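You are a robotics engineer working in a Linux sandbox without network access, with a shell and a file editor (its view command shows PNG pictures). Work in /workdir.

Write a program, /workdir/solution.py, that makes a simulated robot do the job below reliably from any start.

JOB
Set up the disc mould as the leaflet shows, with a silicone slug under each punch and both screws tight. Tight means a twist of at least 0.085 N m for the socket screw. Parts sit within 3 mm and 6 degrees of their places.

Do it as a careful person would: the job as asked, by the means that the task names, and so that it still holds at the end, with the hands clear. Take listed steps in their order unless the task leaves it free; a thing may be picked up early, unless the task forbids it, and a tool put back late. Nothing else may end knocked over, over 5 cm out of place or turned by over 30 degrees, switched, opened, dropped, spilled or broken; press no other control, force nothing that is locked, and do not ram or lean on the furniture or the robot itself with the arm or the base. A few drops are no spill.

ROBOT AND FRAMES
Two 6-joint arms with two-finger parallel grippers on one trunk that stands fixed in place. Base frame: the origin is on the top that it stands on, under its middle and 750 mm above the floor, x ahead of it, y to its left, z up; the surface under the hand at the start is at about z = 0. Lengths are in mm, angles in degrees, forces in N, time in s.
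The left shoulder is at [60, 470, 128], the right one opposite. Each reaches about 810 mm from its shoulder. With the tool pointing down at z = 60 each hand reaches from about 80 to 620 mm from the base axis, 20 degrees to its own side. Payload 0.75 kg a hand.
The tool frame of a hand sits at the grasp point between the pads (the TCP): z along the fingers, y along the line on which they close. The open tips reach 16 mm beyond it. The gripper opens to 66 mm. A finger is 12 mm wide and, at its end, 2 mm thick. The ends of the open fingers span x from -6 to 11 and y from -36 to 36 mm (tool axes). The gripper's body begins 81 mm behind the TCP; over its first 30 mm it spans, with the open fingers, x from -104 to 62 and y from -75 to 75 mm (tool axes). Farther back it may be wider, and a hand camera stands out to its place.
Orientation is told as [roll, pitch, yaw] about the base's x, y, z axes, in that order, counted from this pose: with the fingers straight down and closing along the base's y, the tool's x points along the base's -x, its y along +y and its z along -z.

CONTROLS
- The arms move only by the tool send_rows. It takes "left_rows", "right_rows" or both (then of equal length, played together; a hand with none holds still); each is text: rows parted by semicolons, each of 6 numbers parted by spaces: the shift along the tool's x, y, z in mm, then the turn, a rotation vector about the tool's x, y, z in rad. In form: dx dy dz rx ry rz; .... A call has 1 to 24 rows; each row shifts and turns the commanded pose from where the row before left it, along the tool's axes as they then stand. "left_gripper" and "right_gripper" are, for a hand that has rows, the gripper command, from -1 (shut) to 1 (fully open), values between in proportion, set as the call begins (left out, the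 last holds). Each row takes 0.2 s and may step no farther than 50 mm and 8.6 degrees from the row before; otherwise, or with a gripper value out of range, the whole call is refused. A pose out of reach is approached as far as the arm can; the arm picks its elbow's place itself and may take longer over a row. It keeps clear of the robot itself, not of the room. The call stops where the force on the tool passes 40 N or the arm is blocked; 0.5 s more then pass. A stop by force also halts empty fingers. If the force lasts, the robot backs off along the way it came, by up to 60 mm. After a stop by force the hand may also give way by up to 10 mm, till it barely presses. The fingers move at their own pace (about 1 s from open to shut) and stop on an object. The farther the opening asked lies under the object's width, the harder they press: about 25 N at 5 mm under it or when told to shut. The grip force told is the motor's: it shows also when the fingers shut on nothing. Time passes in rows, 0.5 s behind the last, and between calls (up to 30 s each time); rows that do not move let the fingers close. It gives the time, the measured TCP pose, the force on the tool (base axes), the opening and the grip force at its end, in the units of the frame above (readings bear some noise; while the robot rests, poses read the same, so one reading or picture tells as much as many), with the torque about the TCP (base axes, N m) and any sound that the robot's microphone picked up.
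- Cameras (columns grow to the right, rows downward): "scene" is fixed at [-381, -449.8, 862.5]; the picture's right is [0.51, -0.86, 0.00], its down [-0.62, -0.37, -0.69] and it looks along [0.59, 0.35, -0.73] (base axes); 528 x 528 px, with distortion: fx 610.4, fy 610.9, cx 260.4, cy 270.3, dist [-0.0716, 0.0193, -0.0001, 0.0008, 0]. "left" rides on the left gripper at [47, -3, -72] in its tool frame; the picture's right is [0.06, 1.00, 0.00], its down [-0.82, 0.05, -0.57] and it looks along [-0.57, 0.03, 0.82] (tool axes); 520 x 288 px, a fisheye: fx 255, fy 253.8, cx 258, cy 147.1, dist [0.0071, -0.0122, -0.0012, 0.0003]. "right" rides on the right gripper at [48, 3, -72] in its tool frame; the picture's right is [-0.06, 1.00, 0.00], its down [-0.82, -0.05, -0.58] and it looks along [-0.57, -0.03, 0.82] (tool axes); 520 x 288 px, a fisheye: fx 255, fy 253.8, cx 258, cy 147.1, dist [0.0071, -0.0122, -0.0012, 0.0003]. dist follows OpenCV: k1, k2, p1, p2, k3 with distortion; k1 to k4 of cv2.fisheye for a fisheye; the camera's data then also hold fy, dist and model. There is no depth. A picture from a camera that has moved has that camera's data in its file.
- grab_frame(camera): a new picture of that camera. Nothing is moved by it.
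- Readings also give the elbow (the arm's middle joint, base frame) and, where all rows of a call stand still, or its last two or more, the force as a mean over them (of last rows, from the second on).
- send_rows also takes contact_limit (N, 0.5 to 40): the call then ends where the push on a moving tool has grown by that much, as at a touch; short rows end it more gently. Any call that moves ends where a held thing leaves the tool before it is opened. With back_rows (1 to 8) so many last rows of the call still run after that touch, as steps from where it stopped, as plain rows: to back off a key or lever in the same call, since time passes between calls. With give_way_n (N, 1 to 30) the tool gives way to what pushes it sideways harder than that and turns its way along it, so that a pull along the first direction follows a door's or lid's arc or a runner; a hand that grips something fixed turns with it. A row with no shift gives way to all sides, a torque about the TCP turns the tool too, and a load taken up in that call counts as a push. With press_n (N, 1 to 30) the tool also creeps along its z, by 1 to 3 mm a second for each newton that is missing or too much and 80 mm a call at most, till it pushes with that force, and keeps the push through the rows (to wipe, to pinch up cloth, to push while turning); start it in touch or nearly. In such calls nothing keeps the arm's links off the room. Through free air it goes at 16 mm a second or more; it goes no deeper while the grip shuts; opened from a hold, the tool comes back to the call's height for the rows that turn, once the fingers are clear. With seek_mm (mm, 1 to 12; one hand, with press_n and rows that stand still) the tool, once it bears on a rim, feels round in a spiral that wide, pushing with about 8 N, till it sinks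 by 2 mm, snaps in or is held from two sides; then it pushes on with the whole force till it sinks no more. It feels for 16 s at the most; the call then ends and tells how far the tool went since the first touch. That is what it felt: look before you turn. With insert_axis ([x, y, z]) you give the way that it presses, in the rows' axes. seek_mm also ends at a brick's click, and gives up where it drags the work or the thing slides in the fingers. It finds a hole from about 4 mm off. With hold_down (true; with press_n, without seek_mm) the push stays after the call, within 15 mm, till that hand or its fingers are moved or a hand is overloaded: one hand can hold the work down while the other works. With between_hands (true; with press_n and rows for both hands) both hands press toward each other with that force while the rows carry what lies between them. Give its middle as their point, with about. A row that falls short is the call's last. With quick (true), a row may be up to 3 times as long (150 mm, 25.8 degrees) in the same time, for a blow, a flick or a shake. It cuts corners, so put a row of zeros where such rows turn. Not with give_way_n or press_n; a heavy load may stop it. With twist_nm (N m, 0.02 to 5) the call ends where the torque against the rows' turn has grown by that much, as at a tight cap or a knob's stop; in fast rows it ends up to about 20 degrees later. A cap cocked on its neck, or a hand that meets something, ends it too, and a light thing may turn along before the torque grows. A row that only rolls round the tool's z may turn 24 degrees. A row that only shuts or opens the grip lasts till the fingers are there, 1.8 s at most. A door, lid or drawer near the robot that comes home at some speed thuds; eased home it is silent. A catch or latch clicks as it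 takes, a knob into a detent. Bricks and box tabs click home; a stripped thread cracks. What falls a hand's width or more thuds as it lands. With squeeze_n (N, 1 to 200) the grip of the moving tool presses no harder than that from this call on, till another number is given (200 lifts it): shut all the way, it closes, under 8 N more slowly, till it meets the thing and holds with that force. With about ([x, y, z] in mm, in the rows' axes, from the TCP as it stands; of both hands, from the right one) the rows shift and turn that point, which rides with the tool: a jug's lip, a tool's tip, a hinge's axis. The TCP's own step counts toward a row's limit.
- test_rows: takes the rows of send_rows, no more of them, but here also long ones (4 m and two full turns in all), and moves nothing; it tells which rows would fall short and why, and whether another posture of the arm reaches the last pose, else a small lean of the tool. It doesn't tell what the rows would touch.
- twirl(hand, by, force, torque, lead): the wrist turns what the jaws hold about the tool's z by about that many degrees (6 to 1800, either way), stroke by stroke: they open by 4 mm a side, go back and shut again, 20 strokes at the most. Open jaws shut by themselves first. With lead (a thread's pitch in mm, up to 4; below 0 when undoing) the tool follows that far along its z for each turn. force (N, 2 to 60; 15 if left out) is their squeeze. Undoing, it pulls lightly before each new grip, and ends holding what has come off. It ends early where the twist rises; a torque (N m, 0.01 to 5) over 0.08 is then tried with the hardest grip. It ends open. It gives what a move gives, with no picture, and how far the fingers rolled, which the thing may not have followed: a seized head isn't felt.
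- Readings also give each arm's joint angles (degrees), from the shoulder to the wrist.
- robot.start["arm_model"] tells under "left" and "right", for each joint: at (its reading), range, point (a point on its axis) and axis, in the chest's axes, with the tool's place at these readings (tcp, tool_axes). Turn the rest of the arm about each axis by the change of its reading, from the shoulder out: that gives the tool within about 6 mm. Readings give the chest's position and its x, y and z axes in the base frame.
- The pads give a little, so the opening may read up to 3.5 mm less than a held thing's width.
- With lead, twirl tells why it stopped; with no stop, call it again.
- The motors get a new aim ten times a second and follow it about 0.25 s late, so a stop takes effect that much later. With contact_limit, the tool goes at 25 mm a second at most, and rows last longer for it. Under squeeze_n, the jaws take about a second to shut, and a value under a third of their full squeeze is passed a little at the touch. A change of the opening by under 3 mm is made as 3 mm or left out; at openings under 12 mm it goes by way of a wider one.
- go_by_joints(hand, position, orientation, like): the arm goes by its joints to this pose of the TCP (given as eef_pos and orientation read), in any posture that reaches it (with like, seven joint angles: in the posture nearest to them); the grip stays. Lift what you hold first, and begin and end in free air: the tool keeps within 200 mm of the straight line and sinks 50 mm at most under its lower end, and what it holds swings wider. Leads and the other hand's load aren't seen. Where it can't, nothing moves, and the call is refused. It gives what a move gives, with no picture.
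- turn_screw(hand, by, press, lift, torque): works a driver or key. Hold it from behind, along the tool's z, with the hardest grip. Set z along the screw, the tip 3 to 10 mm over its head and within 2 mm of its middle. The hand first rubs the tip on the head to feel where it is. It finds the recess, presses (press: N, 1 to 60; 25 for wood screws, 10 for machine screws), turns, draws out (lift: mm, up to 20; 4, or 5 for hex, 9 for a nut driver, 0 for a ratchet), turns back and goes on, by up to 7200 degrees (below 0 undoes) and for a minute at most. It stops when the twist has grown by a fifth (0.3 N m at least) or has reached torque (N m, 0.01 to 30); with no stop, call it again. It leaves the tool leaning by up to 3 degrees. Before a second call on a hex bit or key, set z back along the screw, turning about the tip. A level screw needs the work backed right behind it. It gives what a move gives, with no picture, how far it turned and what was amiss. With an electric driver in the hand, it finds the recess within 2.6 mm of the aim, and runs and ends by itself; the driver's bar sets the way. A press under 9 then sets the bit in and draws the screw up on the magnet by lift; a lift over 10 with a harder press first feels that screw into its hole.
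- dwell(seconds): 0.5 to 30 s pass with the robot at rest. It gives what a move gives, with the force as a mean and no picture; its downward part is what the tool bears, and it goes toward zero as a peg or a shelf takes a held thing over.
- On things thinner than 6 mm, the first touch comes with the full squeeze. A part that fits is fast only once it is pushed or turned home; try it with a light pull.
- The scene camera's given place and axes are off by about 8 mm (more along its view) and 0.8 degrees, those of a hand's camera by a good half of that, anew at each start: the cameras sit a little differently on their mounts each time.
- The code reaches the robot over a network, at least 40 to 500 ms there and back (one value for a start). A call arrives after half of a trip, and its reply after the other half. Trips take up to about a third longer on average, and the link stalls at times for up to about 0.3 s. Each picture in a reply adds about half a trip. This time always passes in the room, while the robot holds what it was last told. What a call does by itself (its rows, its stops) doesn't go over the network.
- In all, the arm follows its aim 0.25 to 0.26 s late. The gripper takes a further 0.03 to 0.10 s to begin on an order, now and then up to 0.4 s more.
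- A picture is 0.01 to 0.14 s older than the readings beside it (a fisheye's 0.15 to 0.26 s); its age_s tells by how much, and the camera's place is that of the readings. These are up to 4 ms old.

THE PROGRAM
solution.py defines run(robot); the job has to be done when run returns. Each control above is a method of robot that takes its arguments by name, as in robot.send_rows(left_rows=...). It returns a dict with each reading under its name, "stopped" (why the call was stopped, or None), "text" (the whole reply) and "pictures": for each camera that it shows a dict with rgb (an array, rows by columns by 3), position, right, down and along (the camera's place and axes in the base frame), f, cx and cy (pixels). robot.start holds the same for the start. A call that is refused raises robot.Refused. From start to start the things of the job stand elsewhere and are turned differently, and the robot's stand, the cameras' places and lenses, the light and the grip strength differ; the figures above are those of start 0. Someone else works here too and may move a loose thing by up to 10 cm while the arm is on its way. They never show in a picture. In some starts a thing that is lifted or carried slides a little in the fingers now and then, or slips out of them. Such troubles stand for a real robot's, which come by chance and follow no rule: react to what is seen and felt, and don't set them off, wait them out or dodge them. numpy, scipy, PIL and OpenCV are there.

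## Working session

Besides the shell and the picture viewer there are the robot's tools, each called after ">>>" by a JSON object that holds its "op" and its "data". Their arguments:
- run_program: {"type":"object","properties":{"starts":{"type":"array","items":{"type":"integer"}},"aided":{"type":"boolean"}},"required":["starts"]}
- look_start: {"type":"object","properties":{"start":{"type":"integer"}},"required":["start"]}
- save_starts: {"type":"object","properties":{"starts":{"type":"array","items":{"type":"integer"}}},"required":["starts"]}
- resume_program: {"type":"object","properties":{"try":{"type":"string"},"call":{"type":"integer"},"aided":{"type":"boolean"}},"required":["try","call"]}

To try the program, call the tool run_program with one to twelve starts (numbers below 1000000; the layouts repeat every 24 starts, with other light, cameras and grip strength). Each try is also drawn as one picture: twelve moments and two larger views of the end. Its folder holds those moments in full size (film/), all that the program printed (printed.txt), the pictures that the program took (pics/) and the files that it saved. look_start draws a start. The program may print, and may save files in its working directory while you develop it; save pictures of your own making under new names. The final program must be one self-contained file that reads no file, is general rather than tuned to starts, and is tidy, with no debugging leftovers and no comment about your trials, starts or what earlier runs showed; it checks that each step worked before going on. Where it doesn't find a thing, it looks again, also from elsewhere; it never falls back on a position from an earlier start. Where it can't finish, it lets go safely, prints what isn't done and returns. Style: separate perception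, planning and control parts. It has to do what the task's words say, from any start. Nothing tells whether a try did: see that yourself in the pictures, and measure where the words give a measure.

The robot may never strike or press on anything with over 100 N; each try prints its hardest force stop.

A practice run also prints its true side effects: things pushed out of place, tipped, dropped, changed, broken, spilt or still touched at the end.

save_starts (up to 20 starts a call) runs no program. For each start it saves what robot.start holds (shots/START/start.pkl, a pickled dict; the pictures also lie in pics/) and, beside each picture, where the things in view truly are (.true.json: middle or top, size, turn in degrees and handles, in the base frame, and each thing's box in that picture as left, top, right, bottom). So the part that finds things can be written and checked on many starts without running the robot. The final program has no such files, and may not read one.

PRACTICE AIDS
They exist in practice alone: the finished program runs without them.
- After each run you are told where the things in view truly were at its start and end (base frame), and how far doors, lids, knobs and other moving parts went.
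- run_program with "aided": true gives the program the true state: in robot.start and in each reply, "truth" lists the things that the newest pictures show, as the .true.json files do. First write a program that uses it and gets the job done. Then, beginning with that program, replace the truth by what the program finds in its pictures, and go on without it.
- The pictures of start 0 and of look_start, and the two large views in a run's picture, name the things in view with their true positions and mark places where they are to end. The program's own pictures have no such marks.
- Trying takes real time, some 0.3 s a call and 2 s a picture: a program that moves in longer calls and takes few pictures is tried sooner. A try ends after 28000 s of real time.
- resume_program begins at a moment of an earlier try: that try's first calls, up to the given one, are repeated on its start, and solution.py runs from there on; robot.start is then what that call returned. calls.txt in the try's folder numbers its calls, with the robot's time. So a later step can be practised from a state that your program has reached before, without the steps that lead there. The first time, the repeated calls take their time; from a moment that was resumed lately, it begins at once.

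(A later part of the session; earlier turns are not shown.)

```bash
cd /workdir && cat src/30_kin.py src/32_plan.py src/50_hand.py
```

```text
# ======================================================================================================
# Planning: kinematics
# ======================================================================================================

SIDES = ("left", "right")
WAIST, SHOULDER, ELBOW, FOREARM, PITCH, ROLL = np.eye(6)


class Arm:
    """Kinematics of one arm. Joints, in degrees: waist, shoulder, elbow, forearm roll, wrist pitch, wrist roll."""

    UPPER = np.array([59.55, 0.0, 300.0])
    FOREARM = 300.0
    HAND = 199.7
    LOW = np.array([-170.0, -100.0, 22.0, -100.0, 12.0, -171.0])
    HIGH = np.array([170.0, 66.0, 165.0, 100.0, 122.0, 171.0])

    def __init__(self, side):
        self.sign = 1 if side == "right" else -1
        self.shoulder = np.array([60.0, -470.0 * self.sign, 128.0])

    def chain(self, joints):
        """The joints' axes, a point on each, and the tool's pose."""
        s = self.sign
        local_axes = ((0, 0, s), (0, 1, 0), (0, 1, 0), (s, 0, 0), (0, 1, 0), (s, 0, 0))
        links = ((0, 0, 0), self.UPPER, (self.FOREARM, 0, 0), (0, 0, 0), (0, 0, 0), (self.HAND, 0, 0))
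        rotation, point, axes, points = np.eye(3), self.shoulder, [], []
        for angle, axis, link in zip(np.radians(joints - np.array([0, 0, 90, 0, 0, 0])), local_axes, links):
            axes.append(rotation @ axis)
            points.append(point)
            rotation = rotation @ turn(np.multiply(axis, angle))
            point = point + rotation @ link
        return np.array(axes), np.array(points), pose(point, rotation @ turn((0, np.pi / 2, 0)))

    def tool(self, joints):
        return self.chain(joints)[2]

    def jacobian(self, joints, point=None):
        """Shift of a point on the tool and turn of the tool, per degree of each joint."""
        axes, points, tool = self.chain(joints)
        point = tool[:3, 3] if point is None else point
        return np.radians(np.vstack([np.cross(axes, point - points).T, axes.T]))

    def joints(self, tool):
        """Joints for a tool pose, with the elbow up and the wrist bent down; stretched where out of reach."""
        wrist = tool[:3, 3] - self.HAND * tool[:3, 2] - self.shoulder
        azimuth = np.arctan2(wrist[1], wrist[0])
        upper, span = norm(self.UPPER), norm(wrist)
        at_shoulder = np.arccos(np.clip((upper ** 2 + span ** 2 - self.FOREARM ** 2) / (2 * upper * span), -1, 1))
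        at_elbow = np.arccos(np.clip((upper ** 2 + self.FOREARM ** 2 - span ** 2) / (2 * upper * self.FOREARM), -1, 1))
        crank = np.arctan2(self.UPPER[0], self.UPPER[2])
        shoulder = np.pi / 2 - np.arcsin(wrist[2] / span) - at_shoulder - crank
        elbow = np.pi - at_elbow + crank
        forearm = turn(UP * azimuth) @ turn((0, shoulder + elbow - np.pi / 2, 0))
        m = forearm.T @ tool[:3, :3] @ turn((0, -np.pi / 2, 0))
        wrist_joints = (self.sign * np.arctan2(m[1, 0], -m[2, 0]), np.arccos(np.clip(m[0, 0], -1, 1)),
                        self.sign * np.arctan2(m[0, 1], m[0, 2]))
        return np.degrees(np.r_[self.sign * azimuth, shoulder, elbow, wrist_joints])

    def margin(self, joints):
        """Degrees to the nearest joint limit."""
        return min((joints - self.LOW).min(), (self.HIGH - joints).min())

    def overhang(self, joints):
        """How far the top of the upper arm leans out behind the shoulder, away from the bench's middle."""
        return -self.UPPER[2] * np.sin(np.radians(joints[1])) * np.sin(np.radians(joints[0]))

    def between(self, start, end, pace=38.0):
        """Joints on the way from start to end, near enough to each other for one row each, slower at both ends."""
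        samples = [self.tool(start + (end - start) * share) for share in np.linspace(0, 1, 5)]
        gaps = np.array([pose_gap(a, b) for a, b in zip(samples, samples[1:])])
        count = int(4 * max(norm(gaps[:, :3], axis=1).max(), 290 * norm(gaps[:, 3:], axis=1).max()) / pace) + 1
        shares = np.r_[0.4, np.arange(1, count), count - 0.4, count] / count
        return [start + (end - start) * share for share in shares]


def tool_at(place, heading, lean=0.0):
    """The tool's pose with its camera facing this way, and its fingers leaning forward; in degrees."""
    return pose(place, turn(UP * np.radians(heading)) @ turn((0, -np.radians(lean), 0)) @ TOOL_DOWN)


# ======================================================================================================
# Planning: clearances and paths
# ======================================================================================================

# Balls (x, y, z, radius) that cover the gripper, in the tool's frame; a finger's y counts from the half opening.
FINGER_BALLS = np.array([(0.5, 1, 14.5, 1.8), (6.5, 1, 14.5, 1.8), (-1, 2.5, 8, 3), (7, 2.5, 8, 3), (-3, 4.5, 0, 4.5),
                         (7, 4.5, 0, 4.5), (-5, 7, -10, 7), (8, 7, -10, 7), (-9, 11, -25, 11), (8, 11, -25, 11),
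                         (-12, 13, -45, 16), (12, 13, -45, 16), (0, 13, -62, 20)], float)
BODY_BALLS = np.array([(0, y, -85, 26) for y in (-62, -31, 0, 31, 62)]
                      + [(x, y, z, 30) for x, z in ((-95, -117), (-68, -122)) for y in (-10, 10)]
                      + [(-35, 0, -115, 32), (48, 0, -82, 19), (0, 0, -120, 40), (0, 0, -160, 40), (0, 0, -200, 42)], float)
LINK_RADIUS = 38.0
MOST_OVERHANG = {"left": 150.0, "right": 48.0}

MAST = (Thing(Round("mast", "grey", ((51.0, 0.0, 42.0), (37.0, 42.0, 102.0))), pose()),
        Thing(Round("pole", "grey", ((21.0, 0.0, 600.0),)), pose((-3, 0, 95), turn((0, np.radians(-18), 0)))))
ARM_FOOT = Round("arm's foot", "black", ((100.0, 0.0, 20.0), (58.0, 20.0, 85.0), (45.0, 85.0, 150.0)))


class Space:
    """The room that one hand has among obstacles, with its fingers so far open and perhaps a thing in them."""

    def __init__(self, side, obstacles, opening, held=None):
        self.side, self.arm = side, Arm(side)
        self.obstacles = [*obstacles, *MAST, Thing(ARM_FOOT, pose(self.arm.shoulder * (1, 1, 0)))]
        fingers = FINGER_BALLS + (0, opening / 2, 0, 0)
        self.balls = np.vstack([fingers, fingers * (1, -1, 1, 1), BODY_BALLS])
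        if held is not None:
            skin = carry(held.pose, held.shape.skin())
            self.balls = np.vstack([self.balls, np.c_[skin, np.full(len(skin), 4.0)]])

    def clearance(self, postures):
        """For each posture, the least gap to anything. Past a joint limit it is below zero."""
        centres, limits = [], []
        for joints in postures:
            _, points, tool = self.arm.chain(joints)
            forearm = points[2] + np.linspace(0, 0.85, 6)[:, None] * (points[4] - points[2])
            centres.append(np.vstack([carry(tool, self.balls[:, :3]), forearm]))
            limits.append(min(5 * self.arm.margin(joints), MOST_OVERHANG[self.side] - self.arm.overhang(joints)))
        centres, radii = np.array(centres), np.r_[self.balls[:, 3], np.full(6, LINK_RADIUS)]
        gaps = np.where(radii > 10, centres[..., 2], np.inf)
        flat = centres.reshape(-1, 3)
        for thing in self.obstacles:
            gaps = np.minimum(gaps, thing.shape.distance(carry(inv(thing.pose), flat)).reshape(gaps.shape))
        limits = np.array(limits)
        return np.minimum((gaps - radii).min(1), np.where(limits < 0, limits, np.inf))

    def postures(self, tools):
        """Joints for tool poses, and their clearances; out of reach they are far below zero."""
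        postures = [self.arm.joints(tool) for tool in tools]
        reached = [norm(pose_gap(self.arm.tool(joints), tool)[:3]) < 0.5 for joints, tool in zip(postures, tools)]
        return np.array(postures), np.where(reached, self.clearance(postures), -100.0)

    def passable(self, start, end, slack):
        """Whether the way keeps its distance; near its ends, as much as these ends have will do."""
        count = int(np.abs((end - start) / (3, 3, 3, 8, 6, 10)).max()) + 3
        gaps = self.clearance(np.linspace(start, end, count))
        steps = np.arange(count)
        return np.all(gaps >= np.minimum(slack, np.minimum(gaps[0] + 2 * steps, gaps[-1] + 2 * steps[::-1]) - 1.5))

    def stations(self, start, end):
        """Postures that a path from start to end may go by, the shortest detours first."""
        over = [self.arm.joints(shifted(self.arm.tool(joints), shift + UP * rise))
                for joints in (start, (start + end) / 2, end) for rise in (35, 80, 130)
                for shift in [0 * UP, *ring(0, 0, 0, 0.8 * rise, 6)[0]]]
        high = [np.array([waist, shoulder, elbow, 0, pitch, roll])
                for waist in (start[0], (start[0] + end[0]) / 2, end[0], 40, 65)
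                for shoulder, elbow, pitch in ((-8, 100, 105), (-8, 85, 110), (5, 85, 100))
                for roll in (start[5], (start[5] + end[5]) / 2, end[5])]
        options = np.array(over + high)
        options = options[self.clearance(options) > 20]
        return sorted(options, key=lambda via: effort(start, via) + effort(via, end))

    def path(self, start, end):
        """Stations in joint space after the start."""
        for slack in (20.0, 8.0):
            if self.passable(start, end, slack):
                return [end]
            stations = self.stations(start, end)
            outward, inward = [], []
            for via in stations:
                leaves, arrives = self.passable(start, via, slack), self.passable(via, end, slack)
                if leaves and arrives:
                    return [via, end]
                outward += [via] * bool(leaves)
                inward += [via] * bool(arrives)
            for first, second in sorted(itertools.product(outward[:12], inward[:12]), key=lambda pair: effort(*pair)):
                if self.passable(first, second, slack):
                    return [first, second, end]
        raise Trouble(f"the {self.side} arm finds no free way")


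def effort(start, end):
    return norm((end - start) * (1, 1, 1, 0.4, 0.5, 0.15))


# ======================================================================================================
# Planning: grasps, strokes and views
# ======================================================================================================

@dataclass(frozen=True)
class Handling:
    """How a kind of part is taken. Heights count from the part's foot."""
    side: str        # the hand that is tried first
    tips: float      # the height at which the fingertips grip
    width: float     # the part's width there
    opening: float   # the fingers' opening while they come down around it
    rise: float      # how far it is lifted straight up
    squeeze: float = 200.0
    lean: float = 0.0


HANDLING = {
    INSERT: Handling("left", 27.0, 25.0, 44.0, 45.0),
    RETAINER: Handling("left", 4.0, 50.0, 66.0, 50.0),
    PRESS_PLATE: Handling("left", 4.0, 50.0, 66.0, 50.0),
    SCREW: Handling("right", 21.0, 9.5, 26.0, 30.0),
    SLUG: Handling("right", 6.0, 17.0, 34.0, 40.0, squeeze=7.0),
    PUNCH: Handling("right", 19.5, 24.5, 42.0, 40.0),
    PILLAR: Handling("right", 64.0, 12.0, 30.0, 36.0),
    THERMOMETER: Handling("right", 37.0, 30.0, 48.0, 36.0, lean=20.0),
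}
LEANS = (0, 8, 16, 24, 32, -8, -16, -24, -32)
HOVER = 26.0
SCREW_HOME, SCREW_PITCH, SCREW_GRIP, TURNING_OPENING = 20.0, 1.0, 21.6, 18.0


@dataclass(frozen=True)
class Seat:
    """A part's place in the bolster's frame, with the heights of its foot at the hole's rim and at home."""
    shape: object
    place: tuple
    rim: float
    home: float
    fall: float = 0.0   # how far above home the fingers have to let go

    def at(self, height):
        return flat_pose(*self.place, 0, height)


@dataclass(frozen=True)
class Grasp:
    """The heading is counted from the part's own yaw if it is a plate."""
    part: Thing
    side: str
    lean: float
    heading: float

    def tool(self, part_pose):
        own = yaw_of(part_pose) if isinstance(self.part.shape, Block) else 0.0
        return grasp_pose(self.part.shape, part_pose, own + self.heading, self.lean)


def grasp_pose(shape, part, heading, lean):
    """The tool's pose that grips an upright part."""
    return tool_at(part[:3, 3] + UP * HANDLING[shape].tips, heading, lean) @ pose(-PINCH)


def strain(space, tool, rises):
    """How ill a tool pose, and the way up from it, suits the arm; infinite where it will not do."""
    postures, gaps = space.postures([shifted(tool, UP * rise) for rise in rises])
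    if gaps.min() < 0.5 or np.abs(np.diff(postures, axis=0)).max() > 60:
        return np.inf
    waist, shoulder, elbow, forearm, pitch, roll = postures[0]
    return (20 / (gaps.min() + 1) + (forearm / 25) ** 2 + abs(roll) / 70 + (max(50 - elbow, 0) / 12) ** 2
            + (max(40 - pitch, 0) / 12) ** 2 + 4 / (1 + min(space.arm.margin(joints) for joints in postures)))


def seat_strain(side, obstacles, seat, mould, tool_part, turns):
    """The strain and the turn of the easiest way to hold a part, which has this pose in the hand, into its seat."""
    space = Space(side, obstacles, min(HANDLING[seat.shape].width + 8, 66))
    depth, goal = seat.rim - seat.home - seat.fall, mould @ seat.at(seat.home + seat.fall)
    return min((strain(space, goal @ flat_pose(0, 0, angle) @ inv(tool_part), (0, depth + 8, depth + HOVER)), angle)
               for angle in turns)


def turns_for(shape):
    return np.arange(0.0, 360.0, 180.0 if isinstance(shape, Block) else 15.0)


def plan_grasp(bench, seat):
    """The easiest grasp on any spare part that also suits the seat. Keeps off the hex key if it can."""
    shape, handling = seat.shape, HANDLING[seat.shape]
    for side, key in itertools.product(sorted(SIDES, key=lambda side: side != handling.side), (bench.key, None)):
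        best = (np.inf, None)
        for lean in sorted(LEANS, key=lambda lean: abs(lean - handling.lean)):
            cost = abs(lean - handling.lean) / 6
            if cost < best[0]:
                cost += seat_strain(side, bench.things(), seat, bench.mould.pose, inv(grasp_pose(shape, pose(), 0, lean)),
                                    turns_for(shape))[0]
            for part in bench.spares(shape) if cost < best[0] else ():
                space = Space(side, bench.things(without=part) + [key] * bool(key), handling.opening)
                for grasp in (Grasp(part, side, lean, heading) for heading in turns_for(shape)):
                    total = cost + strain(space, grasp.tool(bench.pose_of(part)), (0, 12, HOVER, handling.rise))
                    best = min(best, (total, grasp), key=lambda option: option[0])
        if best[1]:
            return best[1]
    raise Trouble(f"no grasp suits the {shape.name}")


def turning_pose(axis, height, heading):
    """The tool's pose with the fingertips around a screw's head."""
    return tool_at((*axis[:2], height), heading) @ pose((1, 0, 0) - PINCH)


def plan_strokes(obstacles, axis, height, opening):
    """The arm, and the first and the last heading, of the longest clockwise stroke around a screw."""
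    options = []
    for side in SIDES:
        space = Space(side, obstacles, opening)
        reach = axis[:2] - space.arm.shoulder[:2]
        headings = np.degrees(np.arctan2(reach[1], reach[0])) + np.arange(-150.0, 151.0, 10.0)
        postures, low = space.postures([turning_pose(axis, height + 4, heading) for heading in headings])
        _, high = space.postures([turning_pose(axis, height + HOVER, heading) for heading in headings])
        for free, run in itertools.groupby(range(len(headings)), lambda k: low[k] > 3.5 and high[k] > 8):
            run = list(run)
            if free and len(run) > 8:
                spare = max(1, (len(run) - 25) // 2)
                first, last = headings[run[-1 - spare]], headings[run[spare]]
                options.append((first - last - 8 * max(60 - postures[0][2], 0) - norm(reach) / 10, side, first, last))
    if not options:
        raise Trouble("there is no room to turn the screw")
    return max(options)[1:]


PARK = np.array([35.0, -8.0, 100.0, 0.0, 112.0, 0.0])
NEAR_VIEW, FAR_VIEW = np.array([0, -8, 105, 0, 112, 0.0]), np.array([0, 6, 83, 0, 103, 0.0])
SURVEY = {"left": [NEAR_VIEW + WAIST * waist for waist in (35, 62, 87, 112)]
          + [FAR_VIEW + WAIST * waist for waist in (96, 81, 66, 51)],
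          "right": [NEAR_VIEW + WAIST * waist for waist in (10, 35, 65, 95)]
          + [FAR_VIEW + WAIST * waist for waist in (90, 74, 58, 42)]}


def views_of(arm, place):
    """Tool poses that show a place on the bench from near by, and from different sides."""
    reach = place[:2] - arm.shoulder[:2]
    outward, bearing = np.r_[reach / norm(reach), 0], np.degrees(np.arctan2(reach[1], reach[0]))
    return [tool_at(place * (1, 1, 0) - back * outward + height * UP, bearing + aside * arm.sign, lean)
            for aside, back, height, lean in ((0, 60, 140, 0), (-50, 40, 120, 0), (45, 30, 120, 5), (0, 70, 110, 20))]


# ======================================================================================================
# Control: one hand
# ======================================================================================================

class Bump(Trouble):
    """A move was stopped."""


def read_pose(reply, side):
    angles = Rotation.from_euler("xyz", reply[f"{side}_orientation"], degrees=True)
    return pose(reply[f"{side}_eef_pos"], angles.as_matrix() @ TOOL_DOWN)


def rows_text(rows):
    return "; ".join(" ".join(f"{value:.5f}" for value in row) for row in rows)


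class Hand:
    """Takes a hand to true poses. Its commands lead the soft joints by their sag and their friction."""

    FRICTION = np.array([0.17, 0.7, 0.33, 0.2, 0.25, 0.2])
    ROWS_PER_CALL = 24

    def __init__(self, robot, side, calibration):
        self.robot, self.side, self.calibration = robot, side, calibration
        self.arm = calibration.arms[side]
        self.reply = robot.start
        self.command = read_pose(self.reply, side)
        self.heading = np.zeros(6)
        self.trim = np.zeros(6)

    @property
    def joints(self):
        return self.arm.joints(read_pose(self.reply, self.side))

    @property
    def tool(self):
        return self.calibration.tool(self.side, self.joints)

    @property
    def opening(self):
        return self.reply[f"{self.side}_finger_gap"]

    @property
    def force(self):
        return np.array(self.reply[f"{self.side}_ft_force"])

    def lead(self, joints):
        _, points, _ = self.arm.chain(joints)
        reach = norm((points[4] - points[1])[:2]) / 450
        return np.array([0, -0.9 * reach, -0.47, 0, -0.15, 0]) + self.trim + self.FRICTION * self.heading

    def send(self, rows, opening=None, **options):
        """Sends rows. Returns why they were stopped, if they were."""
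        if opening is not None:
            options[f"{self.side}_gripper"] = float(np.clip(opening / 33 - 1, -1, 1))
        for first in range(0, len(rows), self.ROWS_PER_CALL):
            part = rows[first:first + self.ROWS_PER_CALL]
            self.reply = self.robot.send_rows(**{f"{self.side}_rows": rows_text(part)}, **options)
            for row in part:
                self.command = self.command @ step_pose(row)
            if self.reply["stopped"] or "press_n" in options:
                self.command = read_pose(self.reply, self.side)
            if self.reply["stopped"]:
                return self.reply["stopped"]
        return None

    def regain_step(self):
        """Sets the commanded pose anew, since a sum of rows drifts. The hand has to be in free air."""
        self.trim[:], self.heading[:] = 0, 0
        self.command = self.arm.tool(self.joints + self.lead(self.joints))
        angles = Rotation.from_matrix(self.command[:3, :3] @ TOOL_DOWN).as_euler("xyz", degrees=True)
        self.reply = self.robot.go_by_joints(hand=self.side, position=self.command[:3, 3].tolist(),
                                             orientation=angles.tolist(), like=self.reply[f"{self.side}_joint angles"])

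    def rows_along(self, path, stretch=1):
        """Rows that take the joint readings along a path."""
        rows, before, command = [], self.joints, self.command
        for joints in path:
            moves = np.abs(joints - before) > 0.04
            self.heading = np.where(moves, np.sign(joints - before), self.heading)
            before = np.where(moves, joints, before)
            after = self.arm.tool(joints + self.lead(joints))
            step = step_of(inv(command) @ after)
            count = int(max(norm(step[:3]) / 48, norm(step[3:]) / 0.147) / stretch) + 1
            between = [command @ step_pose(step * k / count) for k in range(count + 1)]
            rows += [step_of(inv(a) @ b) for a, b in zip(between, between[1:])]
            command = after
        return rows

    def move(self, rows):
        stopped = self.send(rows)
        if stopped:
            raise Bump(f"the {self.side} arm was stopped: {stopped}")

    def spin(self, path, **options):
        """Follows a path of long rolls. Returns why it was stopped, if it was."""
        return self.send(self.rows_along(path, 3 if options.get("quick") else 1), **options)

    def follow(self, path):
        self.move(self.rows_along(path))

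    def swing(self, *stations):
        """Goes through these joint readings in free air."""
        self.regain_step()
        stations = (self.joints,) + stations
        self.follow([joints for a, b in zip(stations, stations[1:]) for joints in self.arm.between(a, b)])

    def line_to(self, target, pace):
        """Joint readings along the straight way to a true pose, so many mm apart."""
        start = self.tool
        step = step_of(inv(start) @ target)
        count = int(max(norm(step[:3]), 200 * norm(step[3:])) / pace) + 1
        return [self.calibration.joints(self.side, start @ step_pose(step * (k + 1) / count)) for k in range(count)]

    def slide(self, target, pace=12.0):
        self.follow(self.line_to(target, pace))

    def settle(self, target, tolerance=0.6, point=(0, 0, 0), tries=6):
        """Corrects in free air until a point of the tool is where the true pose puts it. Returns what it misses by."""
        goal = self.calibration.joints(self.side, target)
        for attempt in range(tries + 1):
            miss = norm(carry(self.tool, point) - carry(target, point))
            if miss < tolerance or attempt == tries:
                return miss
            error = goal - self.joints
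            self.trim += np.where(error * self.heading > 0, 0.8, 0.4) * np.clip(error, -0.7, 0.7)
            self.follow([goal])

    def nudge(self, *turns):
        """Turns the joints' commands by these degrees, one row each. The other joints keep theirs, and stay stuck."""
        aim, commands = self.arm.joints(self.command), [self.command]
        for change in turns:
            heading = np.where(np.abs(change) > 1e-6, np.sign(change), self.heading)
            aim = aim + change + 0.8 * self.FRICTION * (heading - self.heading)
            self.heading = heading
            commands.append(self.arm.tool(aim))
        self.move([step_of(inv(a) @ b) for a, b in zip(commands, commands[1:])])

    def set_opening(self, opening, **options):
        self.send(np.zeros((1, 6)), opening, **options)

    def look(self):
        data = self.robot.grab_frame(camera=self.side)["pictures"][self.side]
        picture = Picture(data, self.side, self.joints, self.opening)
        if self.side in self.calibration.mounts:
            picture.mask_fingers(self.calibration.mount(self.side))
        return picture
```

```bash
cd /workdir && cat src/52_insert.py src/60_fitter.py src/70_job.py dev/devlib.py dev/e11.py dev/off.py tmp/v1.py
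```

```text
# ======================================================================================================
# Control: setting a held part into a hole
# ======================================================================================================

class Probe:
    """Fine moves of a held part's foot, made with as few joints as will do.

    The force readings are too rough for light parts. A touch shows instead as a lag: the foot stays behind its
    command, and the soft arm presses with about 1.5 N for each millimetre of it. Sideways the wrist gives easily,
    so a chamfer guides the part.
    """

    TOUCH = 3.0
    ENTRY = 2.6

    def __init__(self, hand, held):
        self.hand, self.held = hand, held
        self.free_lag = self.lag

    @property
    def pose(self):
        return self.hand.tool @ self.held.pose

    @property
    def height(self):
        return self.pose[2, 3]

    @property
    def lag(self):
        hand = self.hand
        return carry(hand.arm.tool(hand.joints) - hand.command, self.held.place)[2]

    @property
    def slopes(self):
        return self.hand.arm.jacobian(self.hand.arm.joints(self.hand.tool), self.pose[:3, 3])

    def rise_to(self, height):
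        """Lifts the foot by the shoulder alone."""
        for _ in range(6):
            if self.height > height - 1:
                break
            self.hand.nudge(SHOULDER * min(height - self.height, 6) / self.slopes[2, 1])

    def enter(self, goal):
        """Comes down by the shoulder while waist and wrist steer. Tells whether the foot went in at the goal pose."""
        joints, axes = ([0, 1, 4, 5], [0, 1, 2, 5]) if isinstance(self.held.shape, Block) else ([0, 1, 4], [0, 1, 2])
        self.free_lag, tolerance = np.inf, 0.6
        for _ in range(36):
            gap, lag, slopes = self.height - goal[2, 3], self.lag, self.slopes
            if gap < -self.ENTRY:
                return True
            if gap < 1.5 and not np.isfinite(self.free_lag):
                self.free_lag = lag
            if lag - self.free_lag > (self.TOUCH if gap < 1.5 else 2 * self.TOUCH):
                return False
            steer = np.zeros(6)
            steer[joints] = np.linalg.solve(slopes[np.ix_(axes, joints)], pose_gap(goal, self.pose)[axes]) * 0.7
            steer[1] = 0
            miss = norm((slopes @ steer)[[0, 1, 5]] * (1, 1, 65 * (len(axes) > 3))) / 0.7
            waits = 0.8 < gap < 4 and miss > tolerance
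            tolerance += 0.12 * waits
            down = 0 if waits else np.clip(gap - 2, 1.7, 3)
            before = self.hand.joints
            self.hand.nudge(np.clip(steer, -0.8, 0.8) * (gap > 0.8 and miss > 0.4) - SHOULDER * down / slopes[2, 1])
            note('     gap %.1f miss %.1f down %.1f lag %.1f' % (gap, miss, down, lag - self.free_lag), (self.pose - goal)[:3, 3])  #DEV
            if (self.hand.joints - before)[1] > 0.08 and self.height > goal[2, 3] + 0.8:
                self.free_lag = self.lag
        return False

    def sink(self, height):
        """Goes straight down to a height, or until it bears on something."""
        for _ in range(40):
            if self.height < height or self.lag - self.free_lag > self.TOUCH + 1:
                break
            self.hand.nudge(np.linalg.solve(self.slopes, np.r_[0, 0, -2.2, 0, 0, 0]))
        note('     sunk %.1f lag %.1f' % (self.height - height, self.lag - self.free_lag))  #DEV

    def wiggle(self, radius, twist):
        """Leans round a circle by waist and wrist, and twists to and fro by some degrees."""
        slopes = self.slopes
        across, along = radius / norm(slopes[:2, 0]), radius / norm(slopes[:2, 4])
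        offsets = [np.sin(angle / 4) * (WAIST * across * np.cos(angle) + PITCH * along * np.sin(angle)
                                        + ROLL * twist * np.sin(1.5 * angle)) for angle in np.linspace(0, 4 * np.pi, 17)]
        self.hand.nudge(*np.diff(offsets, axis=0))


# ======================================================================================================
# Control: looking round, taking, setting in, tightening
# ======================================================================================================

class Moved(Trouble):
    """A thing is not where it was seen before."""


def mount_of(start, side):
    """The camera's pose on the gripper as the robot tells it."""
    data = start["pictures"][side]
    axes = Rotation.from_matrix(np.c_[data["right"], data["down"], data["along"]]).as_matrix()
    return inv(read_pose(start, side)) @ pose(data["position"], axes)


class Fitter:
    """Both hands at work on the bench."""

    # Where the foot is aimed, from the hole as seen, at one attempt after another.
    AIMS = ((0, 0), (0, 0), *ring(0, 0, 0, 1.2, 4)[0][:, :2], (0, 0), *ring(0, 0, 0, 2.2, 6)[0][:, :2])

    def __init__(self, robot):
        self.start = robot.start
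        self.calibration = Calibration({side: Arm(side) for side in SIDES})
        self.hands = {side: Hand(robot, side, self.calibration) for side in SIDES}
        self.bench = Bench(self.calibration)
        self.at_work = None
        self.held = None
        self.taken_from = None

    def use(self, side):
        """The hand of this side, with the other one out of its way."""
        if self.at_work and self.at_work.side != side:
            self.park()
        self.at_work = self.hands[side]
        return self.at_work

    def space(self):
        return Space(self.at_work.side, self.bench.things(), self.at_work.opening, self.held)

    def travel(self, tool):
        hand = self.at_work
        path = self.space().path(hand.arm.joints(hand.tool), hand.arm.joints(tool))
        hand.swing(*[self.calibration.joints(hand.side, hand.arm.tool(joints)) for joints in path])

    def park(self):
        if self.at_work:
            self.travel(self.at_work.arm.tool(PARK))
            self.at_work = None

    def look_from(self, side, tools):
        """Pictures from those of these poses that are free."""
        hand, pictures = self.use(side), []
        if hand.opening < 60:
            self.travel(hand.arm.tool(NEAR_VIEW + WAIST * np.clip(hand.joints[0], 20, 90)))
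            hand.set_opening(66)
        for tool, gap in zip(tools, self.space().postures(tools)[1]):
            if gap > 22:
                self.travel(tool)
                pictures.append(hand.look())
        return pictures

    def look_over(self, side, shift=0.0):
        """Pictures of all the bench that one hand can see."""
        return self.look_from(side, [self.hands[side].arm.tool(joints + WAIST * shift) for joints in SURVEY[side]])

    def look_at(self, side, place):
        return self.look_from(side, views_of(self.hands[side].arm, place))

    def survey(self):
        """Calibrates the arms and finds everything."""
        bench, pictures = self.bench, {}
        for hand in self.hands.values():
            hand.swing(PARK)
        for side in SIDES:
            self.calibration.set_mount(side, mount_of(self.start, side), spread(*MOUNT_SPREAD))
            pictures[side] = self.look_over(side)
            self.calibration.set_mount(side, *fit_mount(pictures[side][:4], mount_of(self.start, side)))
            for picture in pictures[side]:
                picture.mask_fingers(self.calibration.mount(side))
        for shift in (8, -8, None):
            if bench.find_mould(pictures["left"] + pictures["right"]):
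                break
            if shift is None:
                raise Trouble("the bolster is not in sight")
            for side in SIDES:
                pictures[side] += self.look_over(side, shift)
        bench.find_rack(pictures["right"])
        bench.find_leaflet(pictures["left"] + pictures["right"])
        for side in SIDES[::-1]:
            close = self.look_at(side, bench.mould.place)
            bench.learn_from(bench.mould, close + pictures[side])
            pictures[side] += close
        if bench.rack:
            bench.learn_from(bench.rack, pictures["right"], LOADED_RACK)
        for shape in (RETAINER, PRESS_PLATE):
            bench.find_parts(shape, 1, pictures["left"])
            for plate in bench.spares(shape):
                bench.learn_from(plate, pictures["left"])
        bench.find_leaflet(pictures["left"] + pictures["right"])
        bench.find_key(pictures["right"])
        for shape in (INSERT, PUNCH, SLUG):
            bench.find_parts(shape, len(POCKETS), pictures[HANDLING[shape].side])

    def search(self, shape, count):
        """Looks over the bench again for the parts of a shape, from elsewhere if that shows none."""
        bench, first = self.bench, HANDLING[shape].side
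        for side, shift in ((first, 0), (first, 9), *((side, 0) for side in SIDES if side != first)):
            pictures = self.look_over(side, shift)
            if any(member.shape is shape for member in bench.racked):
                bench.find_rack(pictures)
            else:
                bench.find_parts(shape, count, pictures)
            if bench.spares(shape):
                return
        raise Trouble(f"no {shape.name} is in sight")

    def search_mould(self):
        """Looks for the mould with an empty hand."""
        for side in [side for side in SIDES if not (self.held and side == self.at_work.side)]:
            held, self.holder = self.held, self.at_work
            self.park()
            self.held = None
            found = any(self.bench.find_mould_again(self.look_over(side, shift)) for shift in (0, 9))
            if held:
                self.use(self.holder.side)
                self.held = held
            if found:
                return
        raise Trouble("the mould is not in sight")

    def take(self, seat):
        """Takes a part for a seat and lifts it."""
        bench, shape, handling = self.bench, seat.shape, HANDLING[seat.shape]
        grasp = plan_grasp(bench, seat)
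        hand, part = self.use(grasp.side), grasp.part
        planned, over = bench.pose_of(part), shape.height - handling.tips
        note(' take', shape.name, grasp.side, grasp.lean, grasp.heading, planned[:3, 3])  #DEV
        hand.set_opening(handling.opening)
        self.travel(shifted(grasp.tool(planned), UP * (over + HOVER)))
        seen = bench.see_spare(hand.look(), part, 6.0)
        if seen is not None:
            hand.slide(shifted(grasp.tool(seen), UP * (over + 6)))
            seen = bench.see_spare(hand.look(), part, 2.0)
        if seen is None:
            raise Moved(f"the {shape.name} is not where it was")
        tool = grasp.tool(seen)
        hand.slide(tool, 6)
        hand.settle(tool, 1.2, PINCH, 3)
        hand.set_opening(0, squeeze_n=handling.squeeze)
        note('  shut', hand.opening, hand.reply[hand.side + '_gripper_force'], pose_gap(hand.tool, tool)[:3])  #DEV
        if not -3.5 < hand.opening - handling.width < 1.5:
            raise Moved(f"the fingers have missed the {shape.name}")
        in_hand = pose((inv(hand.tool) @ seen - inv(tool) @ seen)[:3, 3] * (1, 0, 1)) @ inv(tool) @ seen
        self.held = Held(shape, in_hand, in_hand)
        self.taken_from = seen
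        bench.forget(part)
        hand.slide(shifted(hand.tool, UP * handling.rise), 8)
        self.see_held(hand.look())

    def see_held(self, picture):
        shape = self.held.shape
        if picture.opening < HANDLING[shape].width - 4:
            raise Bump(f"the {shape.name} has slipped out")
        self.bench.see_held(picture, self.held)

    def see_hole(self, seat, mould=None):
        """Looks at the held part and at the mould. Returns the mould's pose as it suits this seat."""
        bench, hand = self.bench, self.at_work
        picture = hand.look()
        self.see_held(picture)
        blockers = [self.held.seen_from(self.calibration.mount(hand.side))]
        seen = bench.see_mould(picture, blockers)
        if seen is None:
            if mould is None:
                raise Moved("the mould is not where it was")
            return mould
        hole = seat.at(seat.rim)[:3, 3]
        rim = carry(seen, hole)
        for member in bench.members:
            if abs(member.place[2] + member.shape.height - seat.rim) < 1 and member.shape.distance(carry(inv(member.pose), [hole]))[0] < 1:
                fit = bench.see_member(picture, seen, member, blockers)
                note('  target %.2f %.2f' % (fit.score, fit.seen), carry(fit.pose @ inv(member.pose), hole) - hole)  #DEV
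                rim = carry(seen @ fit.pose @ inv(member.pose), hole)
        level = upright(seen)
        return shifted(level, rim - carry(level, hole))

    def set_in(self, seat):
        """Carries the held part to its seat, feels it in and lets go."""
        bench, hand, held = self.bench, self.at_work, self.held
        cost, angle = seat_strain(hand.side, bench.things(), seat, bench.mould.pose, held.pose, turns_for(seat.shape))
        if not np.isfinite(cost):
            raise Trouble(f"the {seat.shape.name} lies askew in the hand")

        def part_at(mould, height):
            return mould @ seat.at(height) @ flat_pose(0, 0, angle)

        over = part_at(bench.mould.pose, seat.rim + HOVER) @ inv(held.pose)
        aside = isinstance(seat.shape, Block)
        self.travel(self.beside(over) if aside else over)
        mould = self.see_hole(seat)
        if aside:
            hand.slide(part_at(mould, seat.rim + HOVER) @ inv(held.pose))
        hand.slide(part_at(mould, seat.rim + 9) @ inv(held.pose), 8)
        probe = Probe(hand, held)
        for attempt, aim in enumerate(self.AIMS):
            mould = self.see_hole(seat, mould)
            note('  peck', attempt, pose_gap(probe.pose, part_at(mould, seat.rim)) * DEG)  #DEV
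            if attempt:
                probe.rise_to(mould[2, 3] + seat.rim + 6)
            if probe.enter(shifted(part_at(mould, seat.rim), (*aim, 0))):
                break
        else:
            probe.rise_to(mould[2, 3] + seat.rim + 6)
            raise Trouble(f"the {seat.shape.name} does not go in")
        bottom = mould[2, 3] + seat.home + seat.fall
        for radius in (2.0, 4.0, 4.0, None):
            probe.sink(bottom - 1.0 * (not seat.fall))
            if probe.height < bottom + (3.5 if seat.shape is SCREW else 1.5) or radius is None:
                break
            probe.wiggle(radius, 1.0 if aside else 4.0)
        note('  sunk to %.1f' % (probe.height - mould[2, 3]))  #DEV
        self.let_go()

    def beside(self, tool):
        """A pose next to this one from which a held plate does not hide the mould."""
        options = [shifted(tool, tool[:3, 1] * shift) for shift in (-52, 52)]
        return options[np.argmax(self.space().postures(options)[1])]

    def let_go(self):
        hand, shape = self.at_work, self.held.shape
        tool = hand.tool
        hand.set_opening(HANDLING[shape].width + 8, squeeze_n=200)
        self.held = None
        hand.slide(shifted(tool, UP * (shape.height - HANDLING[shape].tips + HOVER)), 8)

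    def check(self, seat):
        """Looks whether a part is home in its seat, and enters it in the mould if so."""
        bench, hand = self.bench, self.at_work
        member = Thing(seat.shape, seat.at(seat.home))
        bench.members.append(member)
        picture = hand.look()
        mould = bench.see_mould(picture)
        fit = bench.see_member(picture, bench.mould.pose if mould is None else mould, member, rise=5.0)
        note('  check %.2f %.2f' % (fit.score, fit.seen), pose_gap(fit.pose, member.pose) * DEG, true_of(seat, bench))  #DEV

    def see_screw(self, member):
        """The foot of a screw that stands in the mould, were it screwed right down to the bench."""
        picture = self.at_work.look()
        mould = self.bench.see_mould(picture)
        if mould is None:
            raise Moved("the mould is not where it was")
        fit = self.bench.see_member(picture, mould, member, rise=1.0)
        note('  screw %.2f %.2f' % (fit.score, fit.seen), fit.pose[:3, 3] - member.place, member.place[2], true_of(Seat(SCREW, member.place[:2], 0, 0), self.bench))  #DEV
        return carry(mould, fit.pose[:3, 3]) - UP * fit.pose[2, 3]

    def stroke(self, member, foot, first, last, pace, **options):
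        """Grips a screw's head, rolls clockwise, opens and rolls back. Returns why the roll was stopped, if it was."""
        hand = self.at_work
        count, start = int((first - last) / pace) + 1, member.place[2]
        end = max(start - SCREW_PITCH * (first - last) / 360, SCREW_HOME)
        tools = [turning_pose(foot, foot[2] + height + SCREW_GRIP, heading)
                 for height, heading in zip(np.linspace(start, end, count + 1), np.linspace(first, last, count + 1))]
        path = np.array([self.calibration.joints(hand.side, tool) for tool in tools])
        hand.slide(tools[0], 5)
        hand.settle(tools[0], 1.0, PINCH, 3)
        hand.set_opening(0)
        gripped = hand.opening, hand.reply[hand.side + '_gripper_force']  #DEV
        stopped = hand.spin(path[1:], **options)
        reached = np.abs(path[:, 5] - hand.joints[5]).argmin()
        note('  stroke', options, gripped, hand.opening, 'lag %.2f' % ((hand.arm.joints(hand.command) - hand.joints)[5] * hand.heading[5]), 'turned %.0f' % abs(hand.joints[5] - path[0, 5]), stopped and stopped[:90])  #DEV
        member.pose[2, 3] = start + (end - start) * reached / count
        hand.set_opening(TURNING_OPENING)
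        hand.spin(path[np.linspace(reached, 0, int(reached * pace / 16) + 2).round().astype(int)][1:], quick=True)
        return stopped

    def tighten(self, member):
        """Runs a screw down with the fingertips, stroke by stroke, and goes on until they slip on its head."""
        bench = self.bench
        axis = carry(bench.mould.pose, member.place)
        side, first, last = plan_strokes(bench.things(without=member), axis, SCREW_HOME + SCREW_GRIP, TURNING_OPENING)
        hand = self.use(side)
        hand.set_opening(TURNING_OPENING, squeeze_n=200)
        note(' turn', side, first, last)  #DEV
        self.travel(turning_pose(axis, member.place[2] + SCREW_GRIP + HOVER, first))

        def relook():
            hand.slide(turning_pose(axis, member.place[2] + SCREW_GRIP + 15, first), 8)
            hand.regain_step()
            return self.see_screw(member)
        foot = self.see_screw(member)
        for count in itertools.count(1):
            self.stroke(member, foot, first, last, 21, quick=True)
            if member.place[2] < SCREW_HOME + 0.1:
                break
            if count % 5 == 0:
                foot = relook()
        foot = relook()
        for _ in range(5):
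            if 'torque' in (self.stroke(member, foot, first, last, 8, twist_nm=0.07) or ''):
                break
        self.stroke(member, foot, first, last, 8)
        for twist in (0.085, 0.1, 0.12, 0.15):
            self.stroke(member, foot, first, first - 130, 6, twist_nm=twist)
        relook()
        hand.slide(shifted(hand.tool, UP * HOVER), 8)


# ======================================================================================================
# The job
# ======================================================================================================

SEATS = ([Seat(INSERT, place, 28.0, 10.0) for place in POCKETS[::-1]]
         + [Seat(RETAINER, PLATE_MIDDLE, 49.6, 28.0)]
         + [Seat(SCREW, place, 40.0, 26.0) for place in SCREW_HOLES]
         + [Seat(SLUG, place, 49.6, 30.5, fall=16.0) for place in POCKETS]
         + [Seat(PUNCH, place, 49.6, 41.5) for place in POCKETS]
         + [Seat(PILLAR, place, 40.0, 6.0) for place in PILLAR_HOLES]
         + [Seat(PRESS_PLATE, PLATE_MIDDLE, 85.0, 68.3)]
         + [Seat(THERMOMETER, THERMOMETER_HOLE, 28.0, 6.0)])


# ---- dev only ----
import pickle
np.set_printoptions(precision=2,suppress=True,linewidth=200)
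LOG=[];TXT=[]
def note(*a): TXT.append('%4d '%(LOG[-1]['n'] if LOG else 0)+' '.join(str(x) for x in a))
class Spy:
    def __init__(s,robot): s._r=robot;s.start=robot.start;s.Refused=robot.Refused;s.last=robot.start;s.n=0;s.tag=''
    def __getattr__(s,name):
        f=getattr(s._r,name)
        def g(**k):
            r=f(**k);s.n+=1
            if name=='grab_frame': LOG.append(dict(kind='pic',n=s.n,tag=s.tag,h=k['camera'],r=s.last,pic=r['pictures'][k['camera']],truth=r.get('truth')))
            else:
                rr={a:b for a,b in r.items() if a!='pictures'};LOG.append(dict(kind=name,n=s.n,k=k,r=rr,tag=s.tag))
                if name!='test_rows': s.last=rr
            return r
        return g
def dump(robot,**extra):
    pickle.dump(dict(log=LOG,start=robot.start,**extra),open('log.pkl','wb'));open('notes.txt','w').write('\n'.join(TXT)+'\n')
def tpose(t): return flat_pose(t['centre'][0],t['centre'][1],t['yaw'],t['foot_top_z'][0])
def nominal_mount(start,h):
    p=start['pictures'][h];return inv(read_pose(start,h))@pose(p['position'],Rotation.from_matrix(np.c_[p['right'],p['down'],p['along']]).as_matrix())
DEG=np.array([1,1,1,57.3,57.3,57.3])
NAMES={'cavity insert':INSERT,'retainer plate':RETAINER,'press plate':PRESS_PLATE,'brass punch':PUNCH,'silicone slug':SLUG,'socket screw':SCREW,'guide pillar':PILLAR,'stem thermometer':THERMOMETER,'mould bolster':BOLSTER}
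def true_of(seat,bench):
    T=next((e['truth'] for e in LOG[::-1] if e['kind']=='pic'),None) or [];p=carry(bench.mould.pose,(*seat.place,0))
    return [(t['foot_top_z'],t['tilt'],t['yaw']) for t in T if NAMES.get(t['name']) is seat.shape and norm(t['centre'][:2]-p[:2])<17]
def _fixed():
    d={k:v for k,v in globals().items() if isinstance(v,(Round,Block))}
    d.update({'rk%d'%k:m for k,m in enumerate(LOADED_RACK.members)});d.update({'seat%d'%k:m for k,m in enumerate(SEATS)});return d
CLASSES=lambda:{k:v for k,v in globals().items() if isinstance(v,type) and v.__module__==__name__}
def save_state(F,robot,name):
    ids={id(v):k for k,v in {**_fixed(),**CLASSES()}.items()};ids[id(robot)]='robot'
    class P(pickle.Pickler):
        def persistent_id(s,o): return ids.get(id(o))
    with open(name,'wb') as f:P(f).dump(F)
def load_state(robot,name):
    d={**_fixed(),**CLASSES(),'robot':robot}
    class U(pickle.Unpickler):
        def persistent_load(s,k): return d[k]
    return U(open(name,'rb')).load()
RESUME=None
def run(robot):
    import traceback
    robot=Spy(robot);F=Fitter(robot)
    def back(seat):
        h=F.at_work
        if h is None: return
        if F.held is None or h.opening<HANDLING[seat.shape].width-4:
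            F.held=None;h.set_opening(HANDLING[seat.shape].width+10,squeeze_n=200)
        h.slide(shifted(h.tool,UP*35));h.look()
    try:
        if RESUME: F=load_state(robot,'/workdir/runs/%s/state%d.pkl'%RESUME)
        else: F.survey();note('cal',[F.calibration.errors[h][:8] for h in SIDES]);note([(t.shape.name[:4],t.place[:2].round().tolist()) for t in F.bench.things()])
        for k,seat in enumerate(SEATS):
            if RESUME and k<RESUME[1]: continue
            robot.tag='%d %s'%(k,seat.shape.name);note('==',robot.tag);save_state(F,robot,'state%d.pkl'%k)
            count=sum(s.shape is seat.shape for s in SEATS[k:])
            for attempt in range(3):
                try:
                    if not F.held:
                        if attempt or not F.bench.spares(seat.shape): F.search(seat.shape,count)
                        F.take(seat)
                    elif attempt: F.search_mould()
                    F.set_in(seat);F.check(seat);break
                except Trouble as e:
                    note('TROUBLE',type(e).__name__,e);print(robot.tag,str(e)[:60]);back(seat)
                    if F.held and not isinstance(e,Moved): raise
            if k==5:
                for m in [m for m in F.bench.members if m.shape is SCREW]:
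                    try: F.tighten(m)
                    except Trouble as e: note('TROUBLE',e);print('tighten',str(e)[:60]);back(seat)
            if k%3==2: dump(robot,cal=(F.calibration.errors,F.calibration.mounts))
        F.park()
    except Trouble as e: note('END',e);print('END',robot.tag,str(e)[:60])
    except Exception: note(traceback.format_exc());print('CRASH',robot.tag)
    finally: dump(robot,cal=(F.calibration.errors,F.calibration.mounts),B=F.bench.mould and F.bench.mould.pose)
"""offline helpers on top of the src modules"""
import glob,pickle,sys,time
sys.path.insert(0,'/workdir/tmp')
from mont import mont
for f in sorted(glob.glob('/workdir/src/[0-4]*.py')): exec(compile(open(f).read(),f,'exec'))
np.set_printoptions(precision=2,suppress=True,linewidth=200)
def loadlog(run): return pickle.load(open(f'/workdir/runs/{run}/log.pkl','rb'))
def readpose(r,h): return pose(r[h+'_eef_pos'],Rotation.from_euler('xyz',r[h+'_orientation'],degrees=True).as_matrix()@TOOL_DOWN)
ARMS={h:Arm(h) for h in('left','right')}
def mkpic(e):
    h=e['h'];p=Picture(e['pic'],h,ARMS[h].joints(readpose(e['r'],h)),e['r'][h+'_finger_gap']);p.raw=e['pic']['rgb'];p.tag=e['tag'];return p
def nominal(d,h):
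    p=d['start']['pictures'][h];return inv(readpose(d['start'],h))@pose(p['position'],Rotation.from_matrix(np.c_[p['right'],p['down'],p['along']]).as_matrix())
def canvas(p,s=2): return cv2.resize(p.raw[...,::-1].copy(),None,fx=s,fy=s,interpolation=cv2.INTER_CUBIC)
def dots(im,px,s=2,col=(0,255,255)):
    for u in px: cv2.circle(im,(int((u[0]+.5)*s),int((u[1]+.5)*s)),0 if s<4 else 1,col,-1)
    return im
def overlay(p,shape,cp,s=2,im=None,col=(0,255,255),blockers=()):
    return dots(canvas(p,s) if im is None else im,visible_edges(p,shape,cp,blockers)[1],s,col)
def crop(p,cp,shape,half=45,s=4,draw=True,blockers=()):
    c=p.project(carry(cp,[[0,0,shape.height*.7]]))[0];im=overlay(p,shape,cp,s,blockers=blockers) if draw else canvas(p,s)
    return cv2.getRectSubPix(im,(2*half*s,2*half*s),(float(c[0]*s),float(c[1]*s)))
def alltruth(d):
    T={}
    for t in d['start']['truth']+[t for e in d['log'] for t in (e.get('truth') or [])]: T[(t['name'],tuple(t['centre']))]=t
    return list(T.values())
def tpose(t): return flat_pose(t['centre'][0],t['centre'][1],t['yaw'],t['foot_top_z'][0])
def loadrun(run):
    d=loadlog(run);cal=Calibration(ARMS)
    if 'cal' in d: cal.errors,cal.mounts=d['cal']
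    pics=[mkpic(e) for e in d['log'] if e['kind']=='pic']
    for p,e in zip(pics,[e for e in d['log'] if e['kind']=='pic']):
        p.n=e.get('n');p.truth=e.get('truth')
        if p.side in cal.mounts:p.mask_fingers(cal.mount(p.side))
    return d,cal,pics
def load6(run):
    d=loadlog(run);cal=Calibration(ARMS);c,lm=pickle.load(open(f'/workdir/tmp/cal_{run}.pkl','rb'))
    for h in c:cal.errors[h],cal.mounts[h]=c[h]
    pics=[mkpic(e) for e in d['log'] if e['kind']=='pic']
    for p in pics:p.mask_fingers(cal.mount(p.side))
    return d,cal,pics,lm
def rect(p,C,o,ax,ay,xr,yr,s=2,grid=50):
    X,Y=np.meshgrid(np.arange(xr[0],xr[1],1/s),np.arange(yr[1],yr[0],-1/s));W=np.array(o)+X[...,None]*np.array(ax)+Y[...,None]*np.array(ay)
    px=p.project(carry(inv(C),W));im=cv2.remap(p.raw[...,::-1].copy(),px[...,0].astype('f'),px[...,1].astype('f'),1)
    if grid:
        for x in range(-1000,1000,grid):
            for y in range(-1000,1000,grid):
                u,v=int((x-xr[0])*s),int((yr[1]-y)*s)
                if 0<=u<im.shape[1] and 0<=v<im.shape[0]:cv2.circle(im,(u,v),2 if x and y else 3,(0,255,255) if x and y else (0,0,255),-1)
    return im
exec(open('/workdir/dev/off.py').read())
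d,cal,pics=loadrun(sys.argv[1]);ns=list(map(int,sys.argv[2].split(',')))
ims=[]
for p in pics:
    if p.n in ns:
        im=canvas(p,3)[60*3:230*3,170*3:350*3].copy();cv2.putText(im,str(p.n),(5,20),0,.7,(0,255,255),2);ims.append(im)
while len(ims)%3: ims.append(ims[0]*0)
cv2.imwrite('/workdir/tmp/v.png',np.vstack([np.hstack(ims[i:i+3]) for i in range(0,len(ims),3)]))
```

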